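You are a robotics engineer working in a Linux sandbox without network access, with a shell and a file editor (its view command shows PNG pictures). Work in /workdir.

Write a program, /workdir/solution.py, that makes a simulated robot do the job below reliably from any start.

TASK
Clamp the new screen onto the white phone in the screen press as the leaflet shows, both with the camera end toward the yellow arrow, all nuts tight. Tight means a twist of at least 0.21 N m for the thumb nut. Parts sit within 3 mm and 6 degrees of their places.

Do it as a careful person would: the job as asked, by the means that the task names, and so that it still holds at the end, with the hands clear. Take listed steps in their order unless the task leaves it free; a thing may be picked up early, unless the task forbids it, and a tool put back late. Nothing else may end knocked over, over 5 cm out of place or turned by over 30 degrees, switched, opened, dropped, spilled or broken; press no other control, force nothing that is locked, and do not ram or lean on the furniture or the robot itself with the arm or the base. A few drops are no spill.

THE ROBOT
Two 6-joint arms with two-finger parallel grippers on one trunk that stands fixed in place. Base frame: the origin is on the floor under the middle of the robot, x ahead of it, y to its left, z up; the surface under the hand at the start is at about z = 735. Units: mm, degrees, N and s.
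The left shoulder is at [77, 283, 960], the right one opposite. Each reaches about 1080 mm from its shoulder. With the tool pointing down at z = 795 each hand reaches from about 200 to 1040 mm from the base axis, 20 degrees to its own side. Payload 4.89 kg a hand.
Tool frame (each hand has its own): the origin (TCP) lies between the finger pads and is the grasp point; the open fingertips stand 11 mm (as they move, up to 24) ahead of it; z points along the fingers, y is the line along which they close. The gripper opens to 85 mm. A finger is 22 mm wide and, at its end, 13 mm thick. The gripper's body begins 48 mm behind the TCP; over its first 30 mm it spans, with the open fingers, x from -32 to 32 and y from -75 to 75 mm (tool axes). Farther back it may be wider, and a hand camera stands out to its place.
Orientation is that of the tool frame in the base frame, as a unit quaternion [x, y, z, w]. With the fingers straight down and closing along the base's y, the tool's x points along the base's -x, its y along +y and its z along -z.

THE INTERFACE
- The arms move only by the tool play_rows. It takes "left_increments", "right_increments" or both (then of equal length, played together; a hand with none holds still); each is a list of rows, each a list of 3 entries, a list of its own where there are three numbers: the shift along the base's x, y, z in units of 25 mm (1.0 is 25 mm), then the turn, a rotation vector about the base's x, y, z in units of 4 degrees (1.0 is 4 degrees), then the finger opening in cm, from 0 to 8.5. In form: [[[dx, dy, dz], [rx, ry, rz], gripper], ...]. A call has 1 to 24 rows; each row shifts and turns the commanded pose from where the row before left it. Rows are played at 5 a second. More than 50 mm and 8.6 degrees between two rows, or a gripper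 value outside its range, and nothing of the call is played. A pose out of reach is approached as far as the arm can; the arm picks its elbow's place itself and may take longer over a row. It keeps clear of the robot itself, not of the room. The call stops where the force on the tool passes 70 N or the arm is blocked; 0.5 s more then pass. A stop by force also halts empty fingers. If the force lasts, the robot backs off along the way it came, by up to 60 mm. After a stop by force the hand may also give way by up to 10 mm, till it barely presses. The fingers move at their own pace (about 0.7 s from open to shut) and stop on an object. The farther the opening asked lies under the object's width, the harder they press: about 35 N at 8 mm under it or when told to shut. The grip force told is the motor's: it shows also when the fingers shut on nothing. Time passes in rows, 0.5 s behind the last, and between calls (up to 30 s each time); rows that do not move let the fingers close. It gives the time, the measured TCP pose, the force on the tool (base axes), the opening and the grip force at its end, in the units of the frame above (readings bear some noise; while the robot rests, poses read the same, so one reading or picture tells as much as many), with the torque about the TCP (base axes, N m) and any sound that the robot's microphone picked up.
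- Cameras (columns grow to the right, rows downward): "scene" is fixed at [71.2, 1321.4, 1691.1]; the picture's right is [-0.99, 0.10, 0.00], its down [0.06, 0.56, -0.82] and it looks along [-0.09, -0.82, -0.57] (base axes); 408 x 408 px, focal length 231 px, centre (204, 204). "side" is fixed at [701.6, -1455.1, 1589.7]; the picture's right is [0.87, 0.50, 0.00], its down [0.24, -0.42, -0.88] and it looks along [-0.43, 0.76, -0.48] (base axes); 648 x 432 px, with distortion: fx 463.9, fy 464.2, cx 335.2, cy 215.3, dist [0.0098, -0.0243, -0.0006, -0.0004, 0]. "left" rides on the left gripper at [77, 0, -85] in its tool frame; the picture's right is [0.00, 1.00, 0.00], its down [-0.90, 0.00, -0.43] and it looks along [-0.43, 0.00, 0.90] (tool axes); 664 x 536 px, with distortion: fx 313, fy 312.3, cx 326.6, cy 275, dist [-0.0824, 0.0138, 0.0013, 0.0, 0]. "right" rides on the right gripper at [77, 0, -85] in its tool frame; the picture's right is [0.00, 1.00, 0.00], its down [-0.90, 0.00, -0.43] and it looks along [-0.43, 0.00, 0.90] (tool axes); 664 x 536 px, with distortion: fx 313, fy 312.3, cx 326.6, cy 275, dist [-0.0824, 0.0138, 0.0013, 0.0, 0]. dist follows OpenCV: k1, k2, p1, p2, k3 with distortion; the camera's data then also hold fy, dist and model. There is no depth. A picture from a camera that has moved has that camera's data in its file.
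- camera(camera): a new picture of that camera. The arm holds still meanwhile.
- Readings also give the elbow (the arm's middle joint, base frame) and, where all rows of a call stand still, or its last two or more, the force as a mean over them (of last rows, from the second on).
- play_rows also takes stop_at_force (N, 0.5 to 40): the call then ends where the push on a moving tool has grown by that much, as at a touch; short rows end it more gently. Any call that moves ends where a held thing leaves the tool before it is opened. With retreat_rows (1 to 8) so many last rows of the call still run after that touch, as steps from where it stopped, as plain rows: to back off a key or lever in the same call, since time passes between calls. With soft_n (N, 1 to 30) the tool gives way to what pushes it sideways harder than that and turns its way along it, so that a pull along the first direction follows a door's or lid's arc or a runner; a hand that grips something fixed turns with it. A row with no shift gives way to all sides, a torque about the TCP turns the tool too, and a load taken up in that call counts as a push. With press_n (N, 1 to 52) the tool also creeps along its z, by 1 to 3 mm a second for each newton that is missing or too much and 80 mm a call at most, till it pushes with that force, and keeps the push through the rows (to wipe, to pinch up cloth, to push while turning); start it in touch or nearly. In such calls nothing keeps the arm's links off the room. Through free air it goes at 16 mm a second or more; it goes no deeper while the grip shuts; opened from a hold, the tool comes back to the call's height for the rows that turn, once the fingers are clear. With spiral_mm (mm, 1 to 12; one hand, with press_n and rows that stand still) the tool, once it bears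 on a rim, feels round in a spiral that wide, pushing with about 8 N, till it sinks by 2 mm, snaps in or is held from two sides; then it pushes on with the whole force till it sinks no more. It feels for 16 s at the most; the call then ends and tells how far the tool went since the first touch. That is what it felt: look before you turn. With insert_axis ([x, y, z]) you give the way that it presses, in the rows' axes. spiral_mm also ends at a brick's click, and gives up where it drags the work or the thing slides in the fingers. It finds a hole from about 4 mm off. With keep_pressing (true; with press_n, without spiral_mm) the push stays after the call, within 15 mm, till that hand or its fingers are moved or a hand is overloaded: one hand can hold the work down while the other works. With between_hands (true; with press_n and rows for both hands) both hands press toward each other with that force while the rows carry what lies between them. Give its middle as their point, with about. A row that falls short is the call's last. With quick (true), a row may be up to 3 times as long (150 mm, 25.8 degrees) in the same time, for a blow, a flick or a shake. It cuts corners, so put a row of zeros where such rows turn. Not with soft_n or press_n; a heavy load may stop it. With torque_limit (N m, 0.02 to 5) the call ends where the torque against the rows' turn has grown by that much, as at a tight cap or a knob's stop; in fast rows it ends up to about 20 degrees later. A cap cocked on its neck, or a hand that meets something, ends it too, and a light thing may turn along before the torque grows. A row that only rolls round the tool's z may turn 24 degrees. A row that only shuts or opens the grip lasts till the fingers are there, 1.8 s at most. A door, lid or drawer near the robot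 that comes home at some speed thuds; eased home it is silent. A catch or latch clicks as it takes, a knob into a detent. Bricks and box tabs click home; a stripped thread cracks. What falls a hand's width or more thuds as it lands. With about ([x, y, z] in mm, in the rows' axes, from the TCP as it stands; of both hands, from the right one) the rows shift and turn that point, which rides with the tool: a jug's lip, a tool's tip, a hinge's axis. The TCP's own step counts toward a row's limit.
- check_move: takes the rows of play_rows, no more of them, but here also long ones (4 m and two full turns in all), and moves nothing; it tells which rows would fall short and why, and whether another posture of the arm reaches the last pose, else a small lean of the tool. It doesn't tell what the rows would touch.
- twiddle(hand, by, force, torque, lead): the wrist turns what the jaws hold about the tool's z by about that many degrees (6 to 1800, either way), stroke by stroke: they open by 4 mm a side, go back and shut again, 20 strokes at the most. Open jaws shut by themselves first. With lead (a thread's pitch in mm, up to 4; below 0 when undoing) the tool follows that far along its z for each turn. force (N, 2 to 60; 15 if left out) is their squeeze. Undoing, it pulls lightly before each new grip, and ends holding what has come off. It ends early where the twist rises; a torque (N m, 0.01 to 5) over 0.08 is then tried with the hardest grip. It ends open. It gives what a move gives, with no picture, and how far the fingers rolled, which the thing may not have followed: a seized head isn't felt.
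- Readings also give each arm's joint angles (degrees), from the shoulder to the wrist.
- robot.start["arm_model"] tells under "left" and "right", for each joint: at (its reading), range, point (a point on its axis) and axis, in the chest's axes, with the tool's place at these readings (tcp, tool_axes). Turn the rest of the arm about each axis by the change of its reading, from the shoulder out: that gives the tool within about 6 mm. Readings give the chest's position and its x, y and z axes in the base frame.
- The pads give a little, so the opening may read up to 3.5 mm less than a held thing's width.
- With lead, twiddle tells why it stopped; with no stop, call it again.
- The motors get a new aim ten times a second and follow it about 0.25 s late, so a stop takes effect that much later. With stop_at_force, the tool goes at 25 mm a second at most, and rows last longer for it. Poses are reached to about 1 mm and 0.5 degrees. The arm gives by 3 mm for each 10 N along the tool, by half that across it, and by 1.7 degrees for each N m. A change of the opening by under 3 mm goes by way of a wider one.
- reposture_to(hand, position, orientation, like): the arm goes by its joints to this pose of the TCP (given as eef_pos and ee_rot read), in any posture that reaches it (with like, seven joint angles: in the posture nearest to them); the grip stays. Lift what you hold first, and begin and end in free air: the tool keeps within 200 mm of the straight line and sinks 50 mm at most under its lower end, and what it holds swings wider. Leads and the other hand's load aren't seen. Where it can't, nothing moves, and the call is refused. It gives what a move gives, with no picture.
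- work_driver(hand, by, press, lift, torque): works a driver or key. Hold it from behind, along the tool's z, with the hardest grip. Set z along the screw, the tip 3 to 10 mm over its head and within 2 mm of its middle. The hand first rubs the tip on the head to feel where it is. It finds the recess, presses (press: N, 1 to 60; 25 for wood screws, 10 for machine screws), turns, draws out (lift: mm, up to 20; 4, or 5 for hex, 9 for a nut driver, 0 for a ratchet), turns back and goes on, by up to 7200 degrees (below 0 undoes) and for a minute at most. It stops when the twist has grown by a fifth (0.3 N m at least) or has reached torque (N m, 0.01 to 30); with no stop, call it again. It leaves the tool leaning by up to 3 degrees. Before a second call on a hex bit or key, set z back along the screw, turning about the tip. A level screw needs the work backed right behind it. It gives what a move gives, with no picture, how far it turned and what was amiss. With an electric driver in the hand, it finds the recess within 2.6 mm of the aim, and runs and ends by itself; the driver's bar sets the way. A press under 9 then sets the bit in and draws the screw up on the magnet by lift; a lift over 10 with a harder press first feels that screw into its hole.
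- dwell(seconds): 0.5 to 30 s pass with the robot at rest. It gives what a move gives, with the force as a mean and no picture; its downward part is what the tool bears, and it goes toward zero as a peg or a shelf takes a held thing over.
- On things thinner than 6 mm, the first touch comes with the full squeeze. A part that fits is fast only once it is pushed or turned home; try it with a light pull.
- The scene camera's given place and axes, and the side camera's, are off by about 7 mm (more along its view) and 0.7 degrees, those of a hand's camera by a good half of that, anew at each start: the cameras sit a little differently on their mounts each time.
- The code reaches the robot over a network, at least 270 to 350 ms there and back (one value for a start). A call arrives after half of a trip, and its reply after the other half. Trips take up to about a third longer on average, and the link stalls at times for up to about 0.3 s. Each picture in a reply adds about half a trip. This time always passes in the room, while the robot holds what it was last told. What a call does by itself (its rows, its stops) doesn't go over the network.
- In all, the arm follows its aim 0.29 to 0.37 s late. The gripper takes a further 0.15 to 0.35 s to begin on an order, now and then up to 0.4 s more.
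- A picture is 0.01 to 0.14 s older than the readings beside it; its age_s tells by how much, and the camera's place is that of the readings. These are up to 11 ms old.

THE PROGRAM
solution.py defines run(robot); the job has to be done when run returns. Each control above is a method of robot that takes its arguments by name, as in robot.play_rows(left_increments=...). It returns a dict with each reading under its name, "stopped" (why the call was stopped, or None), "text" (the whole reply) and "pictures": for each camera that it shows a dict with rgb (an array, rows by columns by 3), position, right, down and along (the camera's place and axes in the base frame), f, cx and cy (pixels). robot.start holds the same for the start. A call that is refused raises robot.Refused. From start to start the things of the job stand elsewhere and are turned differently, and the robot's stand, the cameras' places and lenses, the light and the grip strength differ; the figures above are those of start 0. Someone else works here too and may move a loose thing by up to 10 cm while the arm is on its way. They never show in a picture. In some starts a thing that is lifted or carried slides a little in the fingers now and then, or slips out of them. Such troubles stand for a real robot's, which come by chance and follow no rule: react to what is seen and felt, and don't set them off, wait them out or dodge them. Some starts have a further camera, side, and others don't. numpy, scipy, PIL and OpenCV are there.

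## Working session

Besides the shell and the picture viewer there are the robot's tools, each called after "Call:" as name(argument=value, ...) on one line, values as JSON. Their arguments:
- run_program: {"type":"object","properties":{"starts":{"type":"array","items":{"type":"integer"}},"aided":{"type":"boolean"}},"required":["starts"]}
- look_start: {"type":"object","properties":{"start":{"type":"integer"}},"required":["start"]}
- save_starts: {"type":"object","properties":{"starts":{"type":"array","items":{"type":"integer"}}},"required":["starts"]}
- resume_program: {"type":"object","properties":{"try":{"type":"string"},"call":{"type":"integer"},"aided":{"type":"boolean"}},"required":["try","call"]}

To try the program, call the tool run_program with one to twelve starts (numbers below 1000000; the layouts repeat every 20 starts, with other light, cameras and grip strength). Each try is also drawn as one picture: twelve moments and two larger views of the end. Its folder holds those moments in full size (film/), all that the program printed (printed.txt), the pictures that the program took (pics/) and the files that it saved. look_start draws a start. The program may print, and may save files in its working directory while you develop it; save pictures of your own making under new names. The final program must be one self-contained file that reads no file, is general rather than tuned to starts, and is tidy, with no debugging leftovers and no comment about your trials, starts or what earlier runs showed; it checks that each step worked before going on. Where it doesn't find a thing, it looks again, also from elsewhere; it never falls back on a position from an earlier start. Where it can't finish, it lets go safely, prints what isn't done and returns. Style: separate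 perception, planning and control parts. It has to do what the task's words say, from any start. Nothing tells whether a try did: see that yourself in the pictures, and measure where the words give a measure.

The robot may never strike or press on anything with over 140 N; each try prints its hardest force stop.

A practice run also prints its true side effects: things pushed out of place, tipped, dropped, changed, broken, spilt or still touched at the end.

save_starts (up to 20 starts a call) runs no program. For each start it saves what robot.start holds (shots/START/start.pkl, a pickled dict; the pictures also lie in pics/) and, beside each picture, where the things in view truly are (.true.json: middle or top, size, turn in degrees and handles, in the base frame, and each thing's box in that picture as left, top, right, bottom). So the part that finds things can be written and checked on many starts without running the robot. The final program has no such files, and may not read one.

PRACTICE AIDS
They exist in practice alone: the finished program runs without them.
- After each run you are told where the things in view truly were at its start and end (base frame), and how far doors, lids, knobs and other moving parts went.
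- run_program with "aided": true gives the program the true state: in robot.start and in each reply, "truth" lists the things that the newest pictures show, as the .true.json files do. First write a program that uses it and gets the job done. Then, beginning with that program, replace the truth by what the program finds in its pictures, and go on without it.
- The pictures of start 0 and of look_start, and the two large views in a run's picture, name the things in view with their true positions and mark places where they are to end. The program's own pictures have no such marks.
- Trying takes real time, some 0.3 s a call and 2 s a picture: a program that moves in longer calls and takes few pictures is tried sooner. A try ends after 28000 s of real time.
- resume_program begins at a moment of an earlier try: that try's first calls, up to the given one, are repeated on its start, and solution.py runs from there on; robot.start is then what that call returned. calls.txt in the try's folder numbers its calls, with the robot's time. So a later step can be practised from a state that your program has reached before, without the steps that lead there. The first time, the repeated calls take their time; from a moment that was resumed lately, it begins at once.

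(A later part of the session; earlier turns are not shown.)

Call:
run_program(starts=[112,113,114,115,116,117,118,119,126,128,131,122])

```text
start 112: the program ran to its end; ended at 1784 s after 555 calls; force stops 0; side effects: none; picture: runs/016_start112/film.png
truly, at the start (base frame, mm): screen press base middle [427.0, 0.0, 774.0], turned -90.0 degrees; red rubber bed middle [418.0, 218.0, 746.0], turned -158.0 degrees; white phone body middle [624.0, 135.0, 746.0], turned 70.0 degrees; new screen middle [605.0, 0.0, 745.0], turned -90.0 degrees; yellow rubber pad middle [596.0, -63.0, 748.0], turned -62.0 degrees; pressure plate middle [515.0, -175.0, 746.0], turned -83.0 degrees; cross bar middle [413.0, 199.0, 741.0], turned -90.0 degrees; cross bar middle [412.0, 147.0, 741.0], turned -90.0 degrees; rubber buffer middle [351.0, 96.0, 743.0], turned -85.0 degrees; rubber buffer middle [312.0, 146.0, 743.0], turned 36.0 degrees; rubber buffer middle [508.0, 184.0, 743.0], turned -87.0 degrees; rubber buffer middle [609.0, 209.0, 743.0], turned -100.0 degrees; thumb nut middle [355.0, -162.0, 744.0], turned -180.0 degrees; thumb nut middle [403.0, -127.0, 744.0], turned -168.0 degrees; thumb nut middle [652.0, -232.0, 744.0], turned -16.0 degrees; thumb nut middle [346.0, -231.0, 744.0], turned -46.0 degrees
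truly, at the end (base frame, mm): screen press base middle [427.0, 0.0, 774.0], turned -90.0 degrees; red rubber bed middle [427.0, 0.0, 753.0], turned 90.0 degrees; white phone body middle [427.0, 0.0, 757.0], turned -90.0 degrees; new screen middle [427.0, 0.0, 761.0], turned -90.0 degrees; yellow rubber pad middle [427.0, 0.0, 765.0], turned -90.0 degrees; pressure plate middle [427.0, 0.0, 772.0], turned -90.0 degrees; cross bar middle [391.0, 0.0, 781.0], turned -180.0 degrees; cross bar middle [462.0, -1.0, 781.0], turned -180.0 degrees; rubber buffer middle [462.0, 46.0, 791.0], turned -133.0 degrees; rubber buffer middle [391.0, 46.0, 791.0], turned -8.0 degrees; rubber buffer middle [391.0, -46.0, 792.0], turned -118.0 degrees; rubber buffer middle [462.0, -46.0, 791.0], turned -117.0 degrees; thumb nut middle [463.0, -46.0, 804.0], turned 54.0 degrees; thumb nut middle [463.0, 46.0, 804.0], turned 74.0 degrees; thumb nut middle [391.0, -46.0, 804.0], turned -63.0 degrees; thumb nut middle [391.0, 46.0, 804.0], turned 87.0 degrees
Setback with the pressure plate: the fingers did not get down beside the pressure plate
Setback with the pressure plate: the hand met something on its way down to the pressure plate
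The screen is clamped onto the phone and all four nuts are tight.

start 113: the program ran to its end; ended at 1786 s after 586 calls; force stops 0; side effects: none; picture: runs/016_start113/film.png
truly, at the start (base frame, mm): screen press base middle [390.0, -42.0, 774.0], turned -91.0 degrees; red rubber bed middle [502.0, 155.0, 744.0], turned -60.0 degrees; white phone body middle [555.0, 40.0, 747.0], turned -90.0 degrees; new screen middle [555.0, -50.0, 745.0], turned -90.0 degrees; yellow rubber pad middle [574.0, -120.0, 746.0], turned 87.0 degrees; pressure plate middle [572.0, -243.0, 749.0], turned 63.0 degrees; cross bar middle [375.0, 165.0, 741.0], turned -90.0 degrees; cross bar middle [354.0, 96.0, 741.0], turned -86.0 degrees; rubber buffer middle [257.0, 72.0, 742.0], turned 145.0 degrees; rubber buffer middle [292.0, 156.0, 743.0], turned 172.0 degrees; rubber buffer middle [304.0, -194.0, 743.0], turned 6.0 degrees; rubber buffer middle [443.0, 62.0, 743.0], turned 17.0 degrees; thumb nut middle [316.0, -146.0, 744.0], turned 15.0 degrees; thumb nut middle [372.0, -231.0, 744.0], turned -38.0 degrees; thumb nut middle [428.0, -153.0, 744.0], turned -17.0 degrees; thumb nut middle [446.0, -206.0, 744.0], turned -102.0 degrees
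truly, at the end (base frame, mm): screen press base middle [389.0, -41.0, 774.0], turned -91.0 degrees; red rubber bed middle [389.0, -42.0, 753.0], turned -91.0 degrees; white phone body middle [389.0, -42.0, 757.0], turned -91.0 degrees; new screen middle [390.0, -41.0, 761.0], turned -91.0 degrees; yellow rubber pad middle [389.0, -42.0, 765.0], turned 89.0 degrees; pressure plate middle [389.0, -41.0, 772.0], turned 89.0 degrees; cross bar middle [426.0, -43.0, 781.0], turned -2.0 degrees; cross bar middle [354.0, -40.0, 781.0], turned -1.0 degrees; rubber buffer middle [354.0, 5.0, 791.0], turned -155.0 degrees; rubber buffer middle [424.0, -88.0, 791.0], turned -162.0 degrees; rubber buffer middle [352.0, -86.0, 791.0], turned 21.0 degrees; rubber buffer middle [426.0, 4.0, 791.0], turned 20.0 degrees; thumb nut middle [426.0, 4.0, 804.0], turned -143.0 degrees; thumb nut middle [354.0, 5.0, 804.0], turned 162.0 degrees; thumb nut middle [352.0, -87.0, 804.0], turned -44.0 degrees; thumb nut middle [424.0, -88.0, 804.0], turned 173.0 degrees
Setback with the red bed: the fingers did not close on the red bed
The screen is clamped onto the phone and all four nuts are tight.

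start 114: the program ran to its end; ended at 1550 s after 452 calls; force stops 0; side effects: none; picture: runs/016_start114/film.png
truly, at the start (base frame, mm): screen press base middle [332.0, -9.0, 774.0], turned -87.0 degrees; red rubber bed middle [402.0, 180.0, 744.0], turned -136.0 degrees; white phone body middle [531.0, 36.0, 749.0], turned 174.0 degrees; new screen middle [505.0, 0.0, 745.0], turned -90.0 degrees; yellow rubber pad middle [505.0, -82.0, 747.0], turned -90.0 degrees; pressure plate middle [569.0, -251.0, 745.0], turned 5.0 degrees; cross bar middle [382.0, 234.0, 741.0], turned 92.0 degrees; cross bar middle [275.0, 119.0, 741.0], turned -73.0 degrees; rubber buffer middle [590.0, 190.0, 743.0], turned 63.0 degrees; thumb nut middle [500.0, -222.0, 744.0], turned 45.0 degrees; thumb nut middle [348.0, -185.0, 744.0], turned 63.0 degrees; thumb nut middle [489.0, -163.0, 744.0], turned -5.0 degrees; thumb nut middle [407.0, -122.0, 744.0], turned -109.0 degrees; leaflet middle [755.0, -83.0, 868.0], turned -84.0 degrees; black tray middle [535.0, 396.0, 746.0], turned -90.0 degrees; label feeder middle [416.0, -335.0, 772.0], turned -90.0 degrees
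truly, at the end (base frame, mm): screen press base middle [332.0, -9.0, 774.0], turned -87.0 degrees; red rubber bed middle [332.0, -9.0, 753.0], turned 93.0 degrees; white phone body middle [332.0, -10.0, 757.0], turned -87.0 degrees; new screen middle [332.0, -9.0, 761.0], turned -87.0 degrees; yellow rubber pad middle [332.0, -9.0, 765.0], turned -87.0 degrees; pressure plate middle [332.0, -9.0, 772.0], turned -87.0 degrees; cross bar middle [295.0, -11.0, 781.0], turned -177.0 degrees; cross bar middle [368.0, -7.0, 781.0], turned 3.0 degrees; rubber buffer middle [294.0, 34.0, 791.0], turned 87.0 degrees; thumb nut middle [366.0, 38.0, 804.0], turned -81.0 degrees; thumb nut middle [370.0, -54.0, 804.0], turned -66.0 degrees; thumb nut middle [298.0, -57.0, 805.0], turned -74.0 degrees; brown mailer left back ear middle [433.0, -548.0, 738.0], turned to 0.0 degrees (shut 90.0, open 0.0); pump hood middle [552.0, 580.0, 750.0], turned -90.0 degrees; brown mailer left lid wing middle [514.0, -556.0, 738.0], turned to 0.0 degrees (shut 90.0, open 0.0); brown mailer back wall middle [434.0, -660.0, 738.0], turned to -0.0 degrees (shut 90.0, open 0.0)
truly, parts that move: brown mailer left inner wall turns from 90 (shut) to 0 (open) degrees: -0 at the start, -0 to -0 on the way, -0 at the end; brown mailer left back ear turns from 90 (shut) to 0 (open) degrees: 0 at the start, 0 to 0 on the way, 0 at the end; brown mailer left lid wing turns from 90 (shut) to 0 (open) degrees: 0 at the start, 0 to 0 on the way, 0 at the end; brown mailer back wall turns from 90 (shut) to 0 (open) degrees: -0 at the start, -0 to -0 on the way, -0 at the end
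Setback with the yellow pad: the yellow pad slipped out of the fingers
The screen is clamped onto the phone and all four nuts are tight.

start 115: the program ran to its end; ended at 1545 s after 434 calls; force stops 0; side effects: none; picture: runs/016_start115/film.png
truly, at the start (base frame, mm): screen press base middle [327.0, 0.0, 774.0], turned -90.0 degrees; red rubber bed middle [495.0, 185.0, 747.0], turned -88.0 degrees; white phone body middle [547.0, 55.0, 748.0], turned 79.0 degrees; new screen middle [505.0, 0.0, 745.0], turned -90.0 degrees; yellow rubber pad middle [535.0, -67.0, 745.0], turned -96.0 degrees; pressure plate middle [524.0, -163.0, 749.0], turned -81.0 degrees; cross bar middle [323.0, 109.0, 741.0], turned -78.0 degrees; cross bar middle [349.0, 175.0, 741.0], turned -79.0 degrees; rubber buffer middle [451.0, 104.0, 743.0], turned -141.0 degrees; rubber buffer middle [253.0, -92.0, 743.0], turned 78.0 degrees; rubber buffer middle [260.0, 177.0, 743.0], turned -104.0 degrees; rubber buffer middle [593.0, 124.0, 743.0], turned -179.0 degrees; thumb nut middle [320.0, -110.0, 744.0], turned 50.0 degrees; thumb nut middle [330.0, -208.0, 744.0], turned 38.0 degrees; thumb nut middle [409.0, -207.0, 744.0], turned -7.0 degrees; thumb nut middle [394.0, -145.0, 744.0], turned 95.0 degrees
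truly, at the end (base frame, mm): screen press base middle [327.0, 0.0, 774.0], turned -90.0 degrees; red rubber bed middle [327.0, 0.0, 753.0], turned -90.0 degrees; white phone body middle [327.0, 0.0, 757.0], turned -90.0 degrees; new screen middle [327.0, 0.0, 761.0], turned -90.0 degrees; yellow rubber pad middle [327.0, -1.0, 765.0], turned -90.0 degrees; pressure plate middle [326.0, 0.0, 772.0], turned -90.0 degrees; cross bar middle [362.0, 0.0, 781.0], turned 0.0 degrees; cross bar middle [292.0, -1.0, 781.0], turned 0.0 degrees; rubber buffer middle [291.0, -47.0, 792.0], turned -97.0 degrees; rubber buffer middle [362.0, -46.0, 791.0], turned 122.0 degrees; rubber buffer middle [363.0, 45.0, 791.0], turned -75.0 degrees; rubber buffer middle [291.0, 45.0, 791.0], turned -115.0 degrees; thumb nut middle [363.0, 46.0, 804.0], turned -84.0 degrees; thumb nut middle [363.0, -46.0, 804.0], turned -65.0 degrees; thumb nut middle [291.0, 46.0, 804.0], turned 168.0 degrees; thumb nut middle [291.0, -46.0, 805.0], turned 127.0 degrees
Setback with the yellow pad: the fingers did not get down beside the yellow pad
The screen is clamped onto the phone and all four nuts are tight.

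start 116: the program ran to its end; ended at 1573 s after 456 calls; force stops 0; side effects: none; picture: runs/016_start116/film.png
truly, at the start (base frame, mm): screen press base middle [370.0, -37.0, 774.0], turned -86.0 degrees; red rubber bed middle [543.0, 122.0, 747.0], turned -91.0 degrees; white phone body middle [568.0, -26.0, 748.0], turned 59.0 degrees; new screen middle [549.0, -57.0, 745.0], turned -95.0 degrees; yellow rubber pad middle [555.0, -140.0, 747.0], turned -90.0 degrees; pressure plate middle [570.0, -249.0, 749.0], turned -71.0 degrees; cross bar middle [414.0, 197.0, 741.0], turned -52.0 degrees; cross bar middle [308.0, 177.0, 741.0], turned 22.0 degrees; rubber buffer middle [507.0, 64.0, 743.0], turned 130.0 degrees; rubber buffer middle [321.0, 92.0, 743.0], turned -140.0 degrees; rubber buffer middle [427.0, 110.0, 743.0], turned -35.0 degrees; rubber buffer middle [600.0, 184.0, 743.0], turned 72.0 degrees; thumb nut middle [345.0, -152.0, 744.0], turned -106.0 degrees; thumb nut middle [392.0, -206.0, 744.0], turned 154.0 degrees; thumb nut middle [339.0, -226.0, 744.0], turned -4.0 degrees; label feeder middle [466.0, -385.0, 772.0], turned -90.0 degrees
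truly, at the end (base frame, mm): screen press base middle [370.0, -36.0, 774.0], turned -85.0 degrees; red rubber bed middle [370.0, -37.0, 753.0], turned -85.0 degrees; white phone body middle [369.0, -36.0, 757.0], turned -85.0 degrees; new screen middle [370.0, -36.0, 761.0], turned -85.0 degrees; yellow rubber pad middle [370.0, -36.0, 765.0], turned -85.0 degrees; pressure plate middle [369.0, -36.0, 772.0], turned -85.0 degrees; cross bar middle [333.0, -40.0, 781.0], turned 5.0 degrees; cross bar middle [406.0, -34.0, 781.0], turned 5.0 degrees; rubber buffer middle [409.0, -80.0, 791.0], turned -165.0 degrees; rubber buffer middle [401.0, 12.0, 791.0], turned -136.0 degrees; rubber buffer middle [337.0, -85.0, 792.0], turned -46.0 degrees; rubber buffer middle [330.0, 6.0, 791.0], turned 61.0 degrees; thumb nut middle [402.0, 12.0, 804.0], turned 99.0 degrees; thumb nut middle [338.0, -85.0, 805.0], turned 167.0 degrees; thumb nut middle [409.0, -79.0, 804.0], turned -98.0 degrees; address label middle [423.0, -385.0, 810.0], turned -90.0 degrees
The screen is clamped onto the phone and all four nuts are tight.

start 117: the program ran to its end; ended at 1935 s after 620 calls; force stops 0; side effects: none; picture: runs/016_start117/film.png
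truly, at the start (base frame, mm): screen press base middle [321.0, 3.0, 774.0], turned -87.0 degrees; red rubber bed middle [505.0, 180.0, 747.0], turned -90.0 degrees; white phone body middle [499.0, 100.0, 747.0], turned -88.0 degrees; new screen middle [505.0, 0.0, 745.0], turned -90.0 degrees; yellow rubber pad middle [481.0, -62.0, 748.0], turned 149.0 degrees; pressure plate middle [498.0, -190.0, 749.0], turned -82.0 degrees; cross bar middle [317.0, 238.0, 741.0], turned -62.0 degrees; cross bar middle [325.0, 163.0, 741.0], turned -90.0 degrees; rubber buffer middle [315.0, 118.0, 743.0], turned 1.0 degrees; rubber buffer middle [275.0, 121.0, 743.0], turned -176.0 degrees; rubber buffer middle [233.0, -186.0, 743.0], turned 42.0 degrees; rubber buffer middle [497.0, 254.0, 742.0], turned 151.0 degrees; thumb nut middle [270.0, -108.0, 744.0], turned 1.0 degrees; thumb nut middle [340.0, -160.0, 744.0], turned 8.0 degrees; thumb nut middle [393.0, -166.0, 744.0], turned -158.0 degrees; thumb nut middle [232.0, -257.0, 743.0], turned 106.0 degrees
truly, at the end (base frame, mm): screen press base middle [321.0, 3.0, 774.0], turned -87.0 degrees; red rubber bed middle [320.0, 3.0, 753.0], turned -87.0 degrees; white phone body middle [320.0, 3.0, 757.0], turned -86.0 degrees; new screen middle [321.0, 3.0, 761.0], turned -86.0 degrees; yellow rubber pad middle [321.0, 3.0, 765.0], turned 93.0 degrees; pressure plate middle [320.0, 3.0, 772.0], turned -87.0 degrees; cross bar middle [357.0, 4.0, 781.0], turned 3.0 degrees; cross bar middle [285.0, 1.0, 781.0], turned 3.0 degrees; rubber buffer middle [288.0, -45.0, 791.0], turned -24.0 degrees; rubber buffer middle [353.0, 51.0, 791.0], turned -175.0 degrees; rubber buffer middle [282.0, 47.0, 791.0], turned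 154.0 degrees; rubber buffer middle [359.0, -41.0, 791.0], turned 110.0 degrees; thumb nut middle [359.0, -41.0, 804.0], turned -144.0 degrees; thumb nut middle [354.0, 51.0, 804.0], turned -85.0 degrees; thumb nut middle [288.0, -45.0, 804.0], turned -142.0 degrees; thumb nut middle [282.0, 47.0, 804.0], turned 151.0 degrees
The screen is clamped onto the phone and all four nuts are tight.

start 118: the program ran to its end; ended at 1670 s after 514 calls; force stops 0; side effects: none; picture: runs/016_start118/film.png
truly, at the start (base frame, mm): screen press base middle [325.0, 58.0, 774.0], turned 92.0 degrees; red rubber bed middle [493.0, 270.0, 745.0], turned -91.0 degrees; white phone body middle [560.0, 166.0, 745.0], turned -78.0 degrees; new screen middle [523.0, 99.0, 742.0], turned -88.0 degrees; yellow rubber pad middle [582.0, -128.0, 739.0], turned -15.0 degrees; pressure plate middle [354.0, -105.0, 742.0], turned -105.0 degrees; cross bar middle [394.0, 261.0, 741.0], turned -92.0 degrees; cross bar middle [331.0, 212.0, 741.0], turned -90.0 degrees; rubber buffer middle [538.0, -12.0, 743.0], turned -171.0 degrees; rubber buffer middle [590.0, 274.0, 743.0], turned -171.0 degrees; rubber buffer middle [440.0, 197.0, 743.0], turned -66.0 degrees; thumb nut middle [250.0, -62.0, 744.0], turned -132.0 degrees; thumb nut middle [344.0, -182.0, 744.0], turned 101.0 degrees; thumb nut middle [224.0, -202.0, 744.0], turned 134.0 degrees; thumb nut middle [471.0, -178.0, 744.0], turned -164.0 degrees; address label middle [373.0, -285.0, 810.0], turned -90.0 degrees
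truly, at the end (base frame, mm): screen press base middle [324.0, 58.0, 774.0], turned 92.0 degrees; red rubber bed middle [324.0, 58.0, 753.0], turned -88.0 degrees; white phone body middle [324.0, 58.0, 757.0], turned 92.0 degrees; new screen middle [325.0, 58.0, 761.0], turned 92.0 degrees; yellow rubber pad middle [325.0, 58.0, 765.0], turned 92.0 degrees; pressure plate middle [325.0, 58.0, 772.0], turned -87.0 degrees; cross bar middle [361.0, 59.0, 781.0], turned -178.0 degrees; cross bar middle [288.0, 56.0, 781.0], turned -177.0 degrees; rubber buffer middle [291.0, 10.0, 791.0], turned -73.0 degrees; rubber buffer middle [287.0, 102.0, 791.0], turned -154.0 degrees; rubber buffer middle [363.0, 14.0, 791.0], turned 176.0 degrees; rubber buffer middle [359.0, 105.0, 792.0], turned -80.0 degrees; thumb nut middle [359.0, 105.0, 805.0], turned -159.0 degrees; thumb nut middle [290.0, 10.0, 804.0], turned -51.0 degrees; thumb nut middle [362.0, 13.0, 804.0], turned 31.0 degrees; thumb nut middle [287.0, 102.0, 804.0], turned 113.0 degrees
truly, parts that move: brown mailer back wall turns from 90 (shut) to 0 (open) degrees: -0 at the start, -0 to -0 on the way, -0 at the end
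The screen is clamped onto the phone and all four nuts are tight.

start 119: the program crashed; ended at 84 s after 78 calls; force stops 0; side effects: none; picture: runs/016_start119/film.png
truly, at the start (base frame, mm): screen press base middle [627.0, 0.0, 774.0], turned -90.0 degrees; red rubber bed middle [781.0, 150.0, 745.0], turned -102.0 degrees; white phone body middle [757.0, 8.0, 749.0], turned 179.0 degrees; new screen middle [805.0, 11.0, 745.0], turned -90.0 degrees; yellow rubber pad middle [830.0, -59.0, 748.0], turned 1.0 degrees; pressure plate middle [798.0, -177.0, 749.0], turned -90.0 degrees; cross bar middle [634.0, 227.0, 741.0], turned -69.0 degrees; cross bar middle [625.0, 163.0, 741.0], turned -90.0 degrees; rubber buffer middle [557.0, 121.0, 743.0], turned -151.0 degrees; rubber buffer middle [602.0, 99.0, 743.0], turned -93.0 degrees; rubber buffer middle [503.0, -67.0, 742.0], turned -70.0 degrees; rubber buffer middle [509.0, 149.0, 743.0], turned -60.0 degrees; thumb nut middle [581.0, -172.0, 744.0], turned -36.0 degrees; thumb nut middle [679.0, -180.0, 744.0], turned 90.0 degrees; thumb nut middle [644.0, -135.0, 744.0], turned -88.0 degrees; thumb nut middle [534.0, -233.0, 744.0], turned -71.0 degrees
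truly, at the end (base frame, mm): screen press base middle [627.0, 0.0, 774.0], turned -90.0 degrees; red rubber bed middle [781.0, 150.0, 745.0], turned -102.0 degrees; white phone body middle [757.0, 8.0, 749.0], turned 179.0 degrees; new screen middle [805.0, 11.0, 745.0], turned -90.0 degrees; yellow rubber pad middle [830.0, -59.0, 748.0], turned 1.0 degrees; pressure plate middle [798.0, -177.0, 749.0], turned -90.0 degrees; cross bar middle [634.0, 227.0, 741.0], turned -69.0 degrees; cross bar middle [625.0, 163.0, 741.0], turned -90.0 degrees; rubber buffer middle [557.0, 121.0, 743.0], turned -151.0 degrees; rubber buffer middle [602.0, 99.0, 743.0], turned -93.0 degrees; rubber buffer middle [503.0, -67.0, 742.0], turned -70.0 degrees; rubber buffer middle [509.0, 149.0, 743.0], turned -60.0 degrees; thumb nut middle [581.0, -172.0, 744.0], turned -36.0 degrees; thumb nut middle [679.0, -180.0, 744.0], turned 90.0 degrees; thumb nut middle [644.0, -135.0, 744.0], turned -88.0 degrees; thumb nut middle [534.0, -233.0, 744.0], turned -71.0 degrees
Setback with the red bed: the fingers did not get down beside the red bed
Traceback (most recent call last):
  File "solution.py", line 1967, in run
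    try:_run(_R(robot))
        ~~~~^^^^^^^^^^^
  File "solution.py", line 1898, in run
    job.run()
    ~~~~~~~^^
  File "solution.py", line 1766, in run
    self.persist(self.fit_nut if seat.kind is NUT else self.fit_part, seat)
    ~~~~~~~~~~~~^^^^^^^^^^^^^^^^^^^^^^^^^^^^^^^^^^^^^^^^^^^^^^^^^^^^^^^^^^^
  File "solution.py", line 1932, in g
    r=f(s,*a,**k)
  File "solution.py", line 1778, in persist
    self.take_stock(seat)
    ~~~~~~~~~~~~~~~^^^^^^
  File "solution.py", line 1932, in g
    r=f(s,*a,**k)
  File "solution.py", line 1797, in take_stock
    self.scout.survey(FALL_HEIGHTS)
    ~~~~~~~~~~~~~~~~~^^^^^^^^^^^^^^
  File "solution.py", line 1932, in g
    r=f(s,*a,**k)
  File "solution.py", line 1541, in survey
    bench.lay_mat(find_mat(views, bench.level) or bench.mat)
                  ~~~~~~~~^^^^^^^^^^^^^^^^^^^^
  File "solution.py", line 556, in find_mat
    blue = cv2.morphologyEx(grid.without_specks(blue, 4).astype(np.uint8), cv2.MORPH_CLOSE, grid.disc(30))
                            ~~~~~~~~~~~~~~~~~~~^^^^^^^^^
  File "solution.py", line 507, in without_specks
    return cv2.morphologyEx(mask.astype(np.uint8), cv2.MORPH_OPEN, self.disc(radius)) > 0
           ~~~~~~~~~~~~~~~~^^^^^^^^^^^^^^^^^^^^^^^^^^^^^^^^^^^^^^^^^^^^^^^^^^^^^^^^^^
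cv2.error: OpenCV(4.12.0) :-1: error: (-5:Bad argument) in function 'morphologyEx'
> Overload resolution failed:
>  - src is not a numpy array, neither a scalar
>  - Expected Ptr<cv::UMat> for argument 'src'

start 126: the program ran to its end; ended at 566 s after 394 calls; force stops 0; side effects: none; picture: runs/016_start126/film.png
truly, at the start (base frame, mm): screen press base middle [369.0, -75.0, 774.0], turned -87.0 degrees; red rubber bed middle [497.0, 99.0, 746.0], turned 79.0 degrees; white phone body middle [540.0, -105.0, 747.0], turned -95.0 degrees; new screen middle [328.0, 93.0, 746.0], turned -60.0 degrees; yellow rubber pad middle [418.0, -225.0, 743.0], turned -88.0 degrees; pressure plate middle [556.0, -267.0, 747.0], turned -10.0 degrees; cross bar middle [292.0, 120.0, 741.0], turned -90.0 degrees; cross bar middle [323.0, 73.0, 741.0], turned -89.0 degrees; rubber buffer middle [228.0, -17.0, 743.0], turned 34.0 degrees; rubber buffer middle [553.0, 1.0, 743.0], turned -120.0 degrees; rubber buffer middle [231.0, 65.0, 743.0], turned 86.0 degrees; rubber buffer middle [600.0, -168.0, 742.0], turned -38.0 degrees; thumb nut middle [315.0, -220.0, 744.0], turned -62.0 degrees; thumb nut middle [339.0, -340.0, 744.0], turned 46.0 degrees; thumb nut middle [493.0, 11.0, 744.0], turned 36.0 degrees; thumb nut middle [259.0, -271.0, 744.0], turned 56.0 degrees
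truly, at the end (base frame, mm): screen press base middle [369.0, -75.0, 774.0], turned -87.0 degrees; red rubber bed middle [369.0, -75.0, 753.0], turned 93.0 degrees; white phone body middle [452.0, -81.0, 768.0], turned -83.0 degrees; new screen middle [328.0, 93.0, 746.0], turned -60.0 degrees; yellow rubber pad middle [418.0, -225.0, 743.0], turned -88.0 degrees; pressure plate middle [556.0, -267.0, 747.0], turned -10.0 degrees; cross bar middle [292.0, 120.0, 741.0], turned -90.0 degrees; cross bar middle [323.0, 73.0, 741.0], turned -89.0 degrees; rubber buffer middle [228.0, -17.0, 743.0], turned 34.0 degrees; rubber buffer middle [553.0, 1.0, 743.0], turned -120.0 degrees; rubber buffer middle [231.0, 65.0, 743.0], turned 86.0 degrees; rubber buffer middle [600.0, -168.0, 742.0], turned -38.0 degrees; thumb nut middle [315.0, -220.0, 744.0], turned -62.0 degrees; thumb nut middle [339.0, -340.0, 744.0], turned 46.0 degrees; thumb nut middle [493.0, 11.0, 744.0], turned 36.0 degrees; thumb nut middle [259.0, -271.0, 744.0], turned 56.0 degrees
Setback with the phone: the phone slipped out of the fingers
Setback with the phone: the press is not to be seen
Setback with the phone: the press is not to be seen
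Setback with the phone: the press is not to be seen
Setback with the phone: the press is not to be seen
Setback with the phone: the press is not to be seen
Setback with the phone: the press is not to be seen
Setback with the phone: the press is not to be seen
Stopped: no success with the phone in 8 attempts. Not done: fit the phone, fit the screen, fit the yellow pad, fit the pressure plate, fit the cross bar, fit the cross bar, fit the buffer, fit the buffer, fit the buffer, fit the buffer, fit the thumb nut, fit the thumb nut, fit the thumb nut, fit the thumb nut, tighten the nuts.

start 128: the program ran to its end; ended at 1694 s after 558 calls; force stops 0; side effects: none; picture: runs/016_start128/film.png
truly, at the start (base frame, mm): screen press base middle [322.0, -13.0, 774.0], turned 94.0 degrees; red rubber bed middle [505.0, 177.0, 747.0], turned -89.0 degrees; white phone body middle [489.0, 96.0, 747.0], turned -87.0 degrees; new screen middle [505.0, 0.0, 745.0], turned -90.0 degrees; yellow rubber pad middle [511.0, -46.0, 748.0], turned -13.0 degrees; pressure plate middle [524.0, -200.0, 749.0], turned -128.0 degrees; cross bar middle [358.0, 148.0, 741.0], turned -173.0 degrees; cross bar middle [229.0, 219.0, 741.0], turned -6.0 degrees; rubber buffer middle [427.0, -140.0, 743.0], turned -145.0 degrees; rubber buffer middle [235.0, 119.0, 743.0], turned 8.0 degrees; rubber buffer middle [311.0, 195.0, 743.0], turned 129.0 degrees; rubber buffer middle [494.0, 234.0, 743.0], turned -63.0 degrees; thumb nut middle [249.0, -119.0, 744.0], turned -28.0 degrees; thumb nut middle [393.0, -210.0, 744.0], turned 69.0 degrees; thumb nut middle [317.0, -211.0, 744.0], turned -16.0 degrees; thumb nut middle [343.0, -140.0, 744.0], turned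 87.0 degrees
truly, at the end (base frame, mm): screen press base middle [322.0, -13.0, 774.0], turned 93.0 degrees; red rubber bed middle [322.0, -13.0, 753.0], turned -87.0 degrees; white phone body middle [321.0, -13.0, 757.0], turned 93.0 degrees; new screen middle [321.0, -13.0, 761.0], turned 93.0 degrees; yellow rubber pad middle [322.0, -14.0, 765.0], turned -87.0 degrees; pressure plate middle [321.0, -13.0, 772.0], turned -87.0 degrees; cross bar middle [287.0, -16.0, 781.0], turned -177.0 degrees; cross bar middle [357.0, -10.0, 781.0], turned 3.0 degrees; rubber buffer middle [289.0, -61.0, 791.0], turned -111.0 degrees; rubber buffer middle [360.0, -57.0, 791.0], turned 56.0 degrees; rubber buffer middle [355.0, 35.0, 792.0], turned 116.0 degrees; rubber buffer middle [283.0, 30.0, 791.0], turned -58.0 degrees; thumb nut middle [355.0, 35.0, 805.0], turned -14.0 degrees; thumb nut middle [360.0, -57.0, 804.0], turned -89.0 degrees; thumb nut middle [283.0, 31.0, 804.0], turned -73.0 degrees; thumb nut middle [288.0, -61.0, 804.0], turned -8.0 degrees
Setback with the red bed: the red bed slipped out of the fingers
Setback with the yellow pad: the fingers did not get down beside the yellow pad
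The screen is clamped onto the phone and all four nuts are tight.

start 131: the program ran to its end; ended at 1159 s after 1129 calls; force stops 0; side effects: none; picture: runs/016_start131/film.png
truly, at the start (base frame, mm): screen press base middle [339.0, 34.0, 774.0], turned -77.0 degrees; red rubber bed middle [316.0, 172.0, 748.0], turned -79.0 degrees; white phone body middle [521.0, 145.0, 747.0], turned -116.0 degrees; new screen middle [530.0, -2.0, 745.0], turned 78.0 degrees; yellow rubber pad middle [520.0, -31.0, 748.0], turned -141.0 degrees; pressure plate middle [499.0, -161.0, 749.0], turned 108.0 degrees; cross bar middle [325.0, 215.0, 741.0], turned -90.0 degrees; thumb nut middle [394.0, -92.0, 744.0], turned 14.0 degrees; thumb nut middle [331.0, -113.0, 744.0], turned 120.0 degrees; thumb nut middle [366.0, -178.0, 744.0], turned 101.0 degrees; thumb nut middle [269.0, -217.0, 744.0], turned 39.0 degrees; black tray middle [535.0, 396.0, 746.0], turned -90.0 degrees; label feeder middle [416.0, -335.0, 772.0], turned -90.0 degrees; address label middle [373.0, -335.0, 810.0], turned -90.0 degrees; leaflet middle [751.0, -3.0, 868.0], turned -96.0 degrees; pump hood middle [552.0, 580.0, 750.0], turned -90.0 degrees
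truly, at the end (base frame, mm): screen press base middle [339.0, 34.0, 774.0], turned -77.0 degrees; white phone body middle [339.0, 34.0, 759.0], turned -77.0 degrees; new screen middle [338.0, 34.0, 763.0], turned -77.0 degrees; yellow rubber pad middle [338.0, 35.0, 766.0], turned 103.0 degrees; pressure plate middle [339.0, 34.0, 774.0], turned 103.0 degrees; cross bar middle [374.0, 43.0, 783.0], turned 13.0 degrees; cross bar middle [303.0, 27.0, 783.0], turned 13.0 degrees; thumb nut middle [394.0, -92.0, 744.0], turned 14.0 degrees; thumb nut middle [331.0, -113.0, 744.0], turned 120.0 degrees; thumb nut middle [366.0, -178.0, 744.0], turned 101.0 degrees; thumb nut middle [269.0, -217.0, 744.0], turned 39.0 degrees; brown mailer left back ear middle [433.0, -548.0, 738.0], turned to 0.0 degrees (shut 90.0, open 0.0); pump hood middle [552.0, 580.0, 750.0], turned -90.0 degrees; brown mailer left lid wing middle [514.0, -556.0, 738.0], turned to 0.0 degrees (shut 90.0, open 0.0); brown mailer back wall middle [434.0, -660.0, 738.0], turned to -0.0 degrees (shut 90.0, open 0.0); brown mailer left outer wall middle [352.0, -536.0, 738.0], turned to -0.0 degrees (shut 90.0, open 0.0)
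truly, parts that move: brown mailer left inner wall turns from 90 (shut) to 0 (open) degrees: -0 at the start, -0 to -0 on the way, -0 at the end; brown mailer left back ear turns from 90 (shut) to 0 (open) degrees: 0 at the start, 0 to 0 on the way, 0 at the end; brown mailer left lid wing turns from 90 (shut) to 0 (open) degrees: 0 at the start, 0 to 0 on the way, 0 at the end; brown mailer back wall turns from 90 (shut) to 0 (open) degrees: -0 at the start, -0 to -0 on the way, -0 at the end; brown mailer left outer wall turns from 90 (shut) to 0 (open) degrees: -0 at the start, -0 to -0 on the way, -0 at the end
Setback with the cross bar: the fingers did not close on the cross bar
Setback with the buffer: it is not to be found within reach
Setback with the buffer: it is not to be found within reach
Setback with the buffer: it is not to be found within reach
Setback with the buffer: it is not to be found within reach
Setback with the buffer: it is not to be found within reach
Setback with the buffer: it is not to be found within reach
Setback with the buffer: it is not to be found within reach
Setback with the buffer: it is not to be found within reach
Stopped: no success with the buffer in 8 attempts. Not done: fit the buffer, fit the thumb nut, fit the thumb nut, fit the thumb nut, fit the thumb nut, tighten the nuts.

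start 122: the program ran to its end; ended at 1709 s after 512 calls; force stops 0; side effects: none; picture: runs/016_start122/film.png
truly, at the start (base frame, mm): screen press base middle [316.0, -23.0, 774.0], turned -88.0 degrees; red rubber bed middle [458.0, 182.0, 747.0], turned 89.0 degrees; white phone body middle [583.0, 167.0, 740.0], turned -2.0 degrees; new screen middle [506.0, 12.0, 745.0], turned -93.0 degrees; yellow rubber pad middle [469.0, -71.0, 747.0], turned 158.0 degrees; pressure plate middle [466.0, -205.0, 748.0], turned -88.0 degrees; cross bar middle [415.0, 225.0, 741.0], turned 177.0 degrees; cross bar middle [294.0, 194.0, 741.0], turned 81.0 degrees; rubber buffer middle [294.0, 122.0, 743.0], turned -117.0 degrees; rubber buffer middle [274.0, 77.0, 743.0], turned -141.0 degrees; rubber buffer middle [340.0, -201.0, 743.0], turned -159.0 degrees; rubber buffer middle [359.0, 129.0, 743.0], turned -150.0 degrees; thumb nut middle [283.0, -150.0, 744.0], turned -135.0 degrees; thumb nut middle [558.0, -72.0, 744.0], turned -131.0 degrees; thumb nut middle [225.0, -143.0, 744.0], turned -32.0 degrees; thumb nut middle [285.0, -204.0, 744.0], turned -138.0 degrees
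truly, at the end (base frame, mm): screen press base middle [316.0, -23.0, 774.0], turned -88.0 degrees; red rubber bed middle [316.0, -23.0, 753.0], turned 92.0 degrees; white phone body middle [316.0, -23.0, 757.0], turned -88.0 degrees; new screen middle [316.0, -23.0, 761.0], turned -88.0 degrees; yellow rubber pad middle [316.0, -23.0, 765.0], turned 92.0 degrees; pressure plate middle [316.0, -23.0, 772.0], turned -88.0 degrees; cross bar middle [352.0, -22.0, 781.0], turned -179.0 degrees; cross bar middle [279.0, -24.0, 781.0], turned -178.0 degrees; rubber buffer middle [279.0, 21.0, 791.0], turned -116.0 degrees; rubber buffer middle [350.0, 24.0, 791.0], turned -126.0 degrees; rubber buffer middle [353.0, -68.0, 791.0], turned -157.0 degrees; rubber buffer middle [282.0, -71.0, 792.0], turned -147.0 degrees; thumb nut middle [351.0, 24.0, 804.0], turned 93.0 degrees; thumb nut middle [282.0, -70.0, 804.0], turned -98.0 degrees; thumb nut middle [279.0, 22.0, 804.0], turned -88.0 degrees; thumb nut middle [354.0, -68.0, 804.0], turned 102.0 degrees
Setback with the pressure plate: the hand met something on its way down to the pressure plate
The screen is clamped onto the phone and all four nuts are tight.
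```

```bash
cd /workdir/runs; head -c 6000 016_start119/log.txt | cut -c1-420
```

```text
== fit_part red bed #1 t=0.0
    off #12 [ 3.13  1.4  -1.6 ] F[-1.2  0.5 -0.4]
  survey right pic7 press (627.0,0.1,750.4) y0.0 t0.0 mount [-4.09 -5.12 -8.55 -0.27 -0.39 -0.27] unexpl 2954
      pressu (797.9,-176.5,753.0) y0.3 t0.9 q1.00; thumb  (644.2,-134.8,750.4) y2.6 t1.4 q0.99; red be (780.5,149.6,746.7) y168.1 t11.1 q0.99; yellow (830.0,-59.3,749.5) y91.1 t1.1 q0.99; thumb  (580.7,-171.6,750.4) y-1.0 t1.0 q0.98; thumb  (679.5,-180.0,750.4) y-0.5 t1.5 q0.97; phone (757.0,7.8,751.6) y-90.7 t0.8 q0.97; cross  (625.0,163.2,744.4) y0.0 t1.5 q0.95; buffer (508.0,148.6,747.9) y0.3 t9.6 q0.93; buffer (5
    check_move: right hand would fall short: row 4, 5, 6 (row 4: joint 3 at its end (1 is at the shoulder); short by 14.0 mm a
  hover pic8 red bed (780.5,149.6,746.7) y168.1 t11.1 h-12 tilt6 Grasp c6.6
    glance pic8 n=14
    check_move: right hand would fall short: row 2, 3, 4 (row 2: joint 3 at its end (1 is at the shoulder); short by 5.0 mm an
  Grasp red bed (780.6,149.9,746.7) y168.1 t11.1 q1.00 h-12 [12.   -0.24 13.49] tilt6 open70 depth3.2 cost6.5
  [  touch4 left 8.8] #34 t=64.7 (792.4,147.1,764.4) y168.2 t5.8 F[-0.2  0.4 -0.3] w=69.9 g=0.0 stopped in row 6 (right hand): the force on the tool changed 
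!! SETBACK #34 pic8 q[0.13, 0.2, 0.33, 0.17] the fingers did not get down beside the red bed
  [TAKE STOCK] #34 t=64.7 (792.4,147.1,764.4) y168.2 t5.8 F[-0.2  0.4 -0.3] w=69.9 g=0.0 stopped in row 6 (right hand): the force on the tool changed 
    check_move: right hand would fall short: row 1 (row 1: joint 3 at its end (1 is at the shoulder); short by 45.0 mm and 0.0
    check_move: right hand would fall short: row 1 (row 1: joint 3 at its end (1 is at the shoulder); short by 45.0 mm and 0.0
    check_move: right hand would fall short: row 1 (row 1: joint 3 at its end (1 is at the shoulder); short by 45.0 mm and 0.0
    check_move: right hand would fall short: row 1 (row 1: joint 3 at its end (1 is at the shoulder); short by 47.0 mm and 0.0
    check_move: right hand would fall short: row 1 (row 1: joint 3 at its end (1 is at the shoulder); short by 47.0 mm and 0.0
    check_move: right hand would fall short: row 1 (row 1: joint 3 at its end (1 is at the shoulder); short by 47.0 mm and 0.0
    check_move: right hand would fall short: row 1 (row 1: joint 3 at its end (1 is at the shoulder); short by 43.0 mm and 0.0
    check_move: right hand would fall short: row 1 (row 1: joint 3 at its end (1 is at the shoulder); short by 43.0 mm and 0.0
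    check_move: right hand would fall short: row 1 (row 1: joint 3 at its end (1 is at the shoulder); short by 43.0 mm and 0.0
    check_move: right hand would fall short: row 1 (row 1: joint 3 at its end (1 is at the shoulder); short by 25.0 mm and 0.0
    check_move: right hand would fall short: row 1 (row 1: joint 3 at its end (1 is at the shoulder); short by 25.0 mm and 0.0
    check_move: right hand would fall short: row 1 (row 1: joint 3 at its end (1 is at the shoulder); short by 25.0 mm and 0.0
    check_move: right hand would fall short: row 1 (row 1: joint 3 at its end (1 is at the shoulder); short by 29.0 mm and 0.0
    check_move: right hand would fall short: row 1 (row 1: joint 3 at its end (1 is at the shoulder); short by 29.0 mm and 0.0
    check_move: right hand would fall short: row 1 (row 1: joint 3 at its end (1 is at the shoulder); short by 29.0 mm and 0.0
    check_move: right hand would fall short: row 1, 2 (row 1: joint 3 at its end (1 is at the shoulder); short by 45.0 mm and 
    check_move: right hand would fall short: row 1, 2, 3 (row 1: joint 3 at its end (1 is at the shoulder); short by 45.0 mm a
    check_move: right hand would fall short: row 1 (row 1: joint 3 at its end (1 is at the shoulder); short by 45.0 mm and 0.0
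    check_move: right hand would fall short: row 1 (row 1: joint 3 at its end (1 is at the shoulder); short by 47.0 mm and 0.0
    check_move: right hand would fall short: row 1, 2 (row 1: joint 3 at its end (1 is at the shoulder); short by 47.0 mm and 
    check_move: right hand would fall short: row 1 (row 1: joint 3 at its end (1 is at the shoulder); short by 47.0 mm and 0.0
    check_move: right hand would fall short: row 1 (row 1: joint 3 at its end (1 is at the shoulder); short by 43.0 mm and 0.0
    check_move: right hand would fall short: row 1 (row 1: joint 3 at its end (1 is at the shoulder); short by 43.0 mm and 0.0
    check_move: right hand would fall short: row 1 (row 1: joint 3 at its end (1 is at the shoulder); short by 43.0 mm and 0.0
    check_move: right hand would fall short: row 1 (row 1: joint 3 at its end (1 is at the shoulder); short by 25.0 mm and 0.0
    check_move: right hand would fall short: row 1 (row 1: joint 3 at its end (1 is at the shoulder); short by 25.0 mm and 0.0
    check_move: right hand would fall short: row 1 (row 1: joint 3 at its end (1 is at the shoulder); short by 25.0 mm and 0.0
    check_move: right hand would fall short: row 1, 2 (row 1: joint 3 at its end (1 is at the shoulder); short by 43.0 mm and 
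    check_move: right hand would fall short: row 1, 2 (row 1: joint 3 at its end (1 is at the shoulder); short by 43.0 mm and 
    check_move: right hand would fall short: row 1 (row 1: joint 3 at its end (1 is at the shoulder); short by 43.0 mm and 0.0
    check_move: right hand would fall short: row 1 (row 1: joint 3 at its end (1 is at the shoulder); short by 25.0 mm and 0.0
    check_move: right hand would fall short: row 1 (row 1: joint 3 at its end (1 is at the shoulder); short by 25.0 mm and 0.0
    check_move: right hand would fall short: row 1 (row 1: joint 3 at its end (1 is at the shoulder); short by 25.0 mm and 0.0
    check_move: right hand would fall short: row 1, 2, 3 (row 1: joint 3 at its end (1 is at the shoulder); short by 45.0 mm 
```

```bash
cd /workdir/runs; grep -v check_move 016_start126/log.txt | cut -c1-330 | head -60
```

```text
== fit_part red bed #1 t=0.0
  survey right pic7 press (368.7,-75.3,751.1) y2.8 t0.0 mount [-1.86  0.78  3.61 -0.5  -0.23  0.28] unexpl 2108
      screen (328.0,93.2,746.7) y30.1 t0.4 q1.00; yellow (417.4,-225.0,745.5) y2.0 t3.7 q1.00; pressu (556.0,-267.1,751.4) y80.6 t7.9 q1.00; thumb  (314.6,-220.5,751.1) y-7.5 t0.4 q1.00; thumb  (258.9,-271.5,751.1) y2.2 t0.8 q0.99; phone (540.3,-105.4,750.1) y-5.1 t0.1 q0.99; thumb  (493.2,10.4,751.1) y5.0 t0.4 q0.99; buffer (22
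  hover pic8 red bed (498.0,98.7,746.2) y169.8 t6.2 h-10 tilt3 Grasp c1.9
    glance pic8 n=13
  Grasp red bed (497.5,98.5,746.3) y169.8 t6.2 q0.85 h-10 [ 0.    0.13 13.46] tilt4 open70 depth4.5 cost1.9
  [down dz=[0.59 0.33 0.39]] #29 t=58.5 (496.7,99.5,759.3) y169.9 t3.5 F[ 0.  -0.1 -0.7] w=70.2 g=0.0  
  [picked] #31 t=63.1 (496.3,99.3,769.6) y169.9 t3.5 F[-0.7  0.6 -1. ] w=58.0 g=41.0  
  aim pic9 held [-0.27  0.17 10.54] d[ 0.45 -0.02  2.84][5.54 0.2  0.03] q[0.96, 0.97] dpress [0.1  0.09 0.  ]
  aim pic10 held [-0.21  0.22 10.47] d[ 0.06 -0.04  0.08][ 0.43  0.03 -0.03] q[0.97, 0.88] dpress [ 0.   -0.03  0.  ]
    settle n=4 [0.09 0.4  0.35]
  [  touch10 left 19.9] #41 t=78.6 (368.4,-75.0,788.5) y-177.3 t0.5 F[-3.  -1.3 -0.7] w=58.0 g=40.0 stopped in row 8 (right hand): the force on the tool changed 
  [  touch10 left 2.1] #42 t=81.8 (368.5,-75.3,770.7) y-177.4 t0.1 F[ 0.  -0.2  1.4] w=58.0 g=39.9 stopped in row 10 (right hand): the force on the tool change 
  [pushed [-0.11 -0.2  -0.35]] #42 t=81.8 (368.5,-75.3,770.7) y-177.4 t0.1 F[ 0.  -0.2  1.4] w=58.0 g=39.9 stopped in row 10 (right hand): the force on the tool change 
  seat pic11 q1.00 (0.3,-0.0,-0.5) y0.1 t0.0
== fit_part phone #45 t=86.1
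  hover pic12 phone (540.1,-105.6,750.1) y-5.1 t0.1 h-5 tilt0 Grasp c0.8
    glance pic12 n=12
  Grasp phone (540.3,-105.0,750.1) y-5.1 t0.1 q1.00 h-5 [ 0.    0.   13.96] tilt0 open70 depth5.5 cost0.8
  [down dz=[-0.42  0.56 -0.67]] #52 t=100.3 (540.8,-104.5,764.7) y174.7 t0.4 F[ 0.  -0.5  0.9] w=70.3 g=0.0  
  [picked] #54 t=104.5 (539.8,-104.8,773.9) y174.7 t0.4 F[-0.1  0.8 -1. ] w=58.0 g=40.4  
!! SETBACK #56 pic12 q[0.39, 0.36, 0.15, 0.27] the phone slipped out of the fingers
  [TAKE STOCK] #56 t=108.1 (370.1,-75.9,849.5) y-177.1 t0.3 F[-0.9  1.4 -1.2] w=52.0 g=0.1 stopped in row 9 (right hand): the held thing left the tool; the commanded pose is now the measured one 
!! SETBACK #105 pic28 q[0.71, 0.12, 0.11, 0.19] the press is not to be seen
  [TAKE STOCK] #105 t=172.6 (572.8,-208.2,949.0) y-154.7 t9.9 F[0.1 0.3 0.7] w=85.1 g=0.0  
!! SETBACK #153 pic44 q[0.13, 0.1, 0.13, 0.12] the press is not to be seen
  [TAKE STOCK] #153 t=236.6 (522.6,-240.5,949.5) y155.0 t10.0 F[ 0.3 -1.  -0.6] w=85.1 g=0.0  
!! SETBACK #201 pic60 q[0.11, 0.1, 0.22, 0.21] the press is not to be seen
  [TAKE STOCK] #201 t=301.4 (549.7,-225.3,950.2) y-179.9 t9.9 F[ 0.2  0.3 -0.8] w=85.1 g=0.1  
!! SETBACK #249 pic76 q[0.7, 0.7, 0.12, 0.11] the press is not to be seen
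  [TAKE STOCK] #249 t=365.9 (571.6,-208.7,949.4) y-155.0 t10.0 F[-0.1 -0.6 -0.5] w=85.1 g=0.0  
!! SETBACK #297 pic92 q[0.13, 0.12, 0.16, 0.17] the press is not to be seen
  [TAKE STOCK] #297 t=430.4 (522.8,-239.8,949.2) y154.8 t10.0 F[ 0.4 -0.2  0.3] w=85.1 g=0.1  
!! SETBACK #345 pic108 q[0.12, 0.11, 0.15, 0.19] the press is not to be seen
  [TAKE STOCK] #345 t=494.6 (550.9,-224.0,948.7) y179.9 t10.0 F[ 0.   0.1 -1. ] w=85.1 g=0.1  
!! SETBACK #393 pic124 q[0.7, 0.14, 0.12, 0.24] the press is not to be seen
!! SETBACK #393 pic124 q[0.7, 0.14, 0.12, 0.24] no success with the phone in 8 attempts
END 394 124 565.5
```

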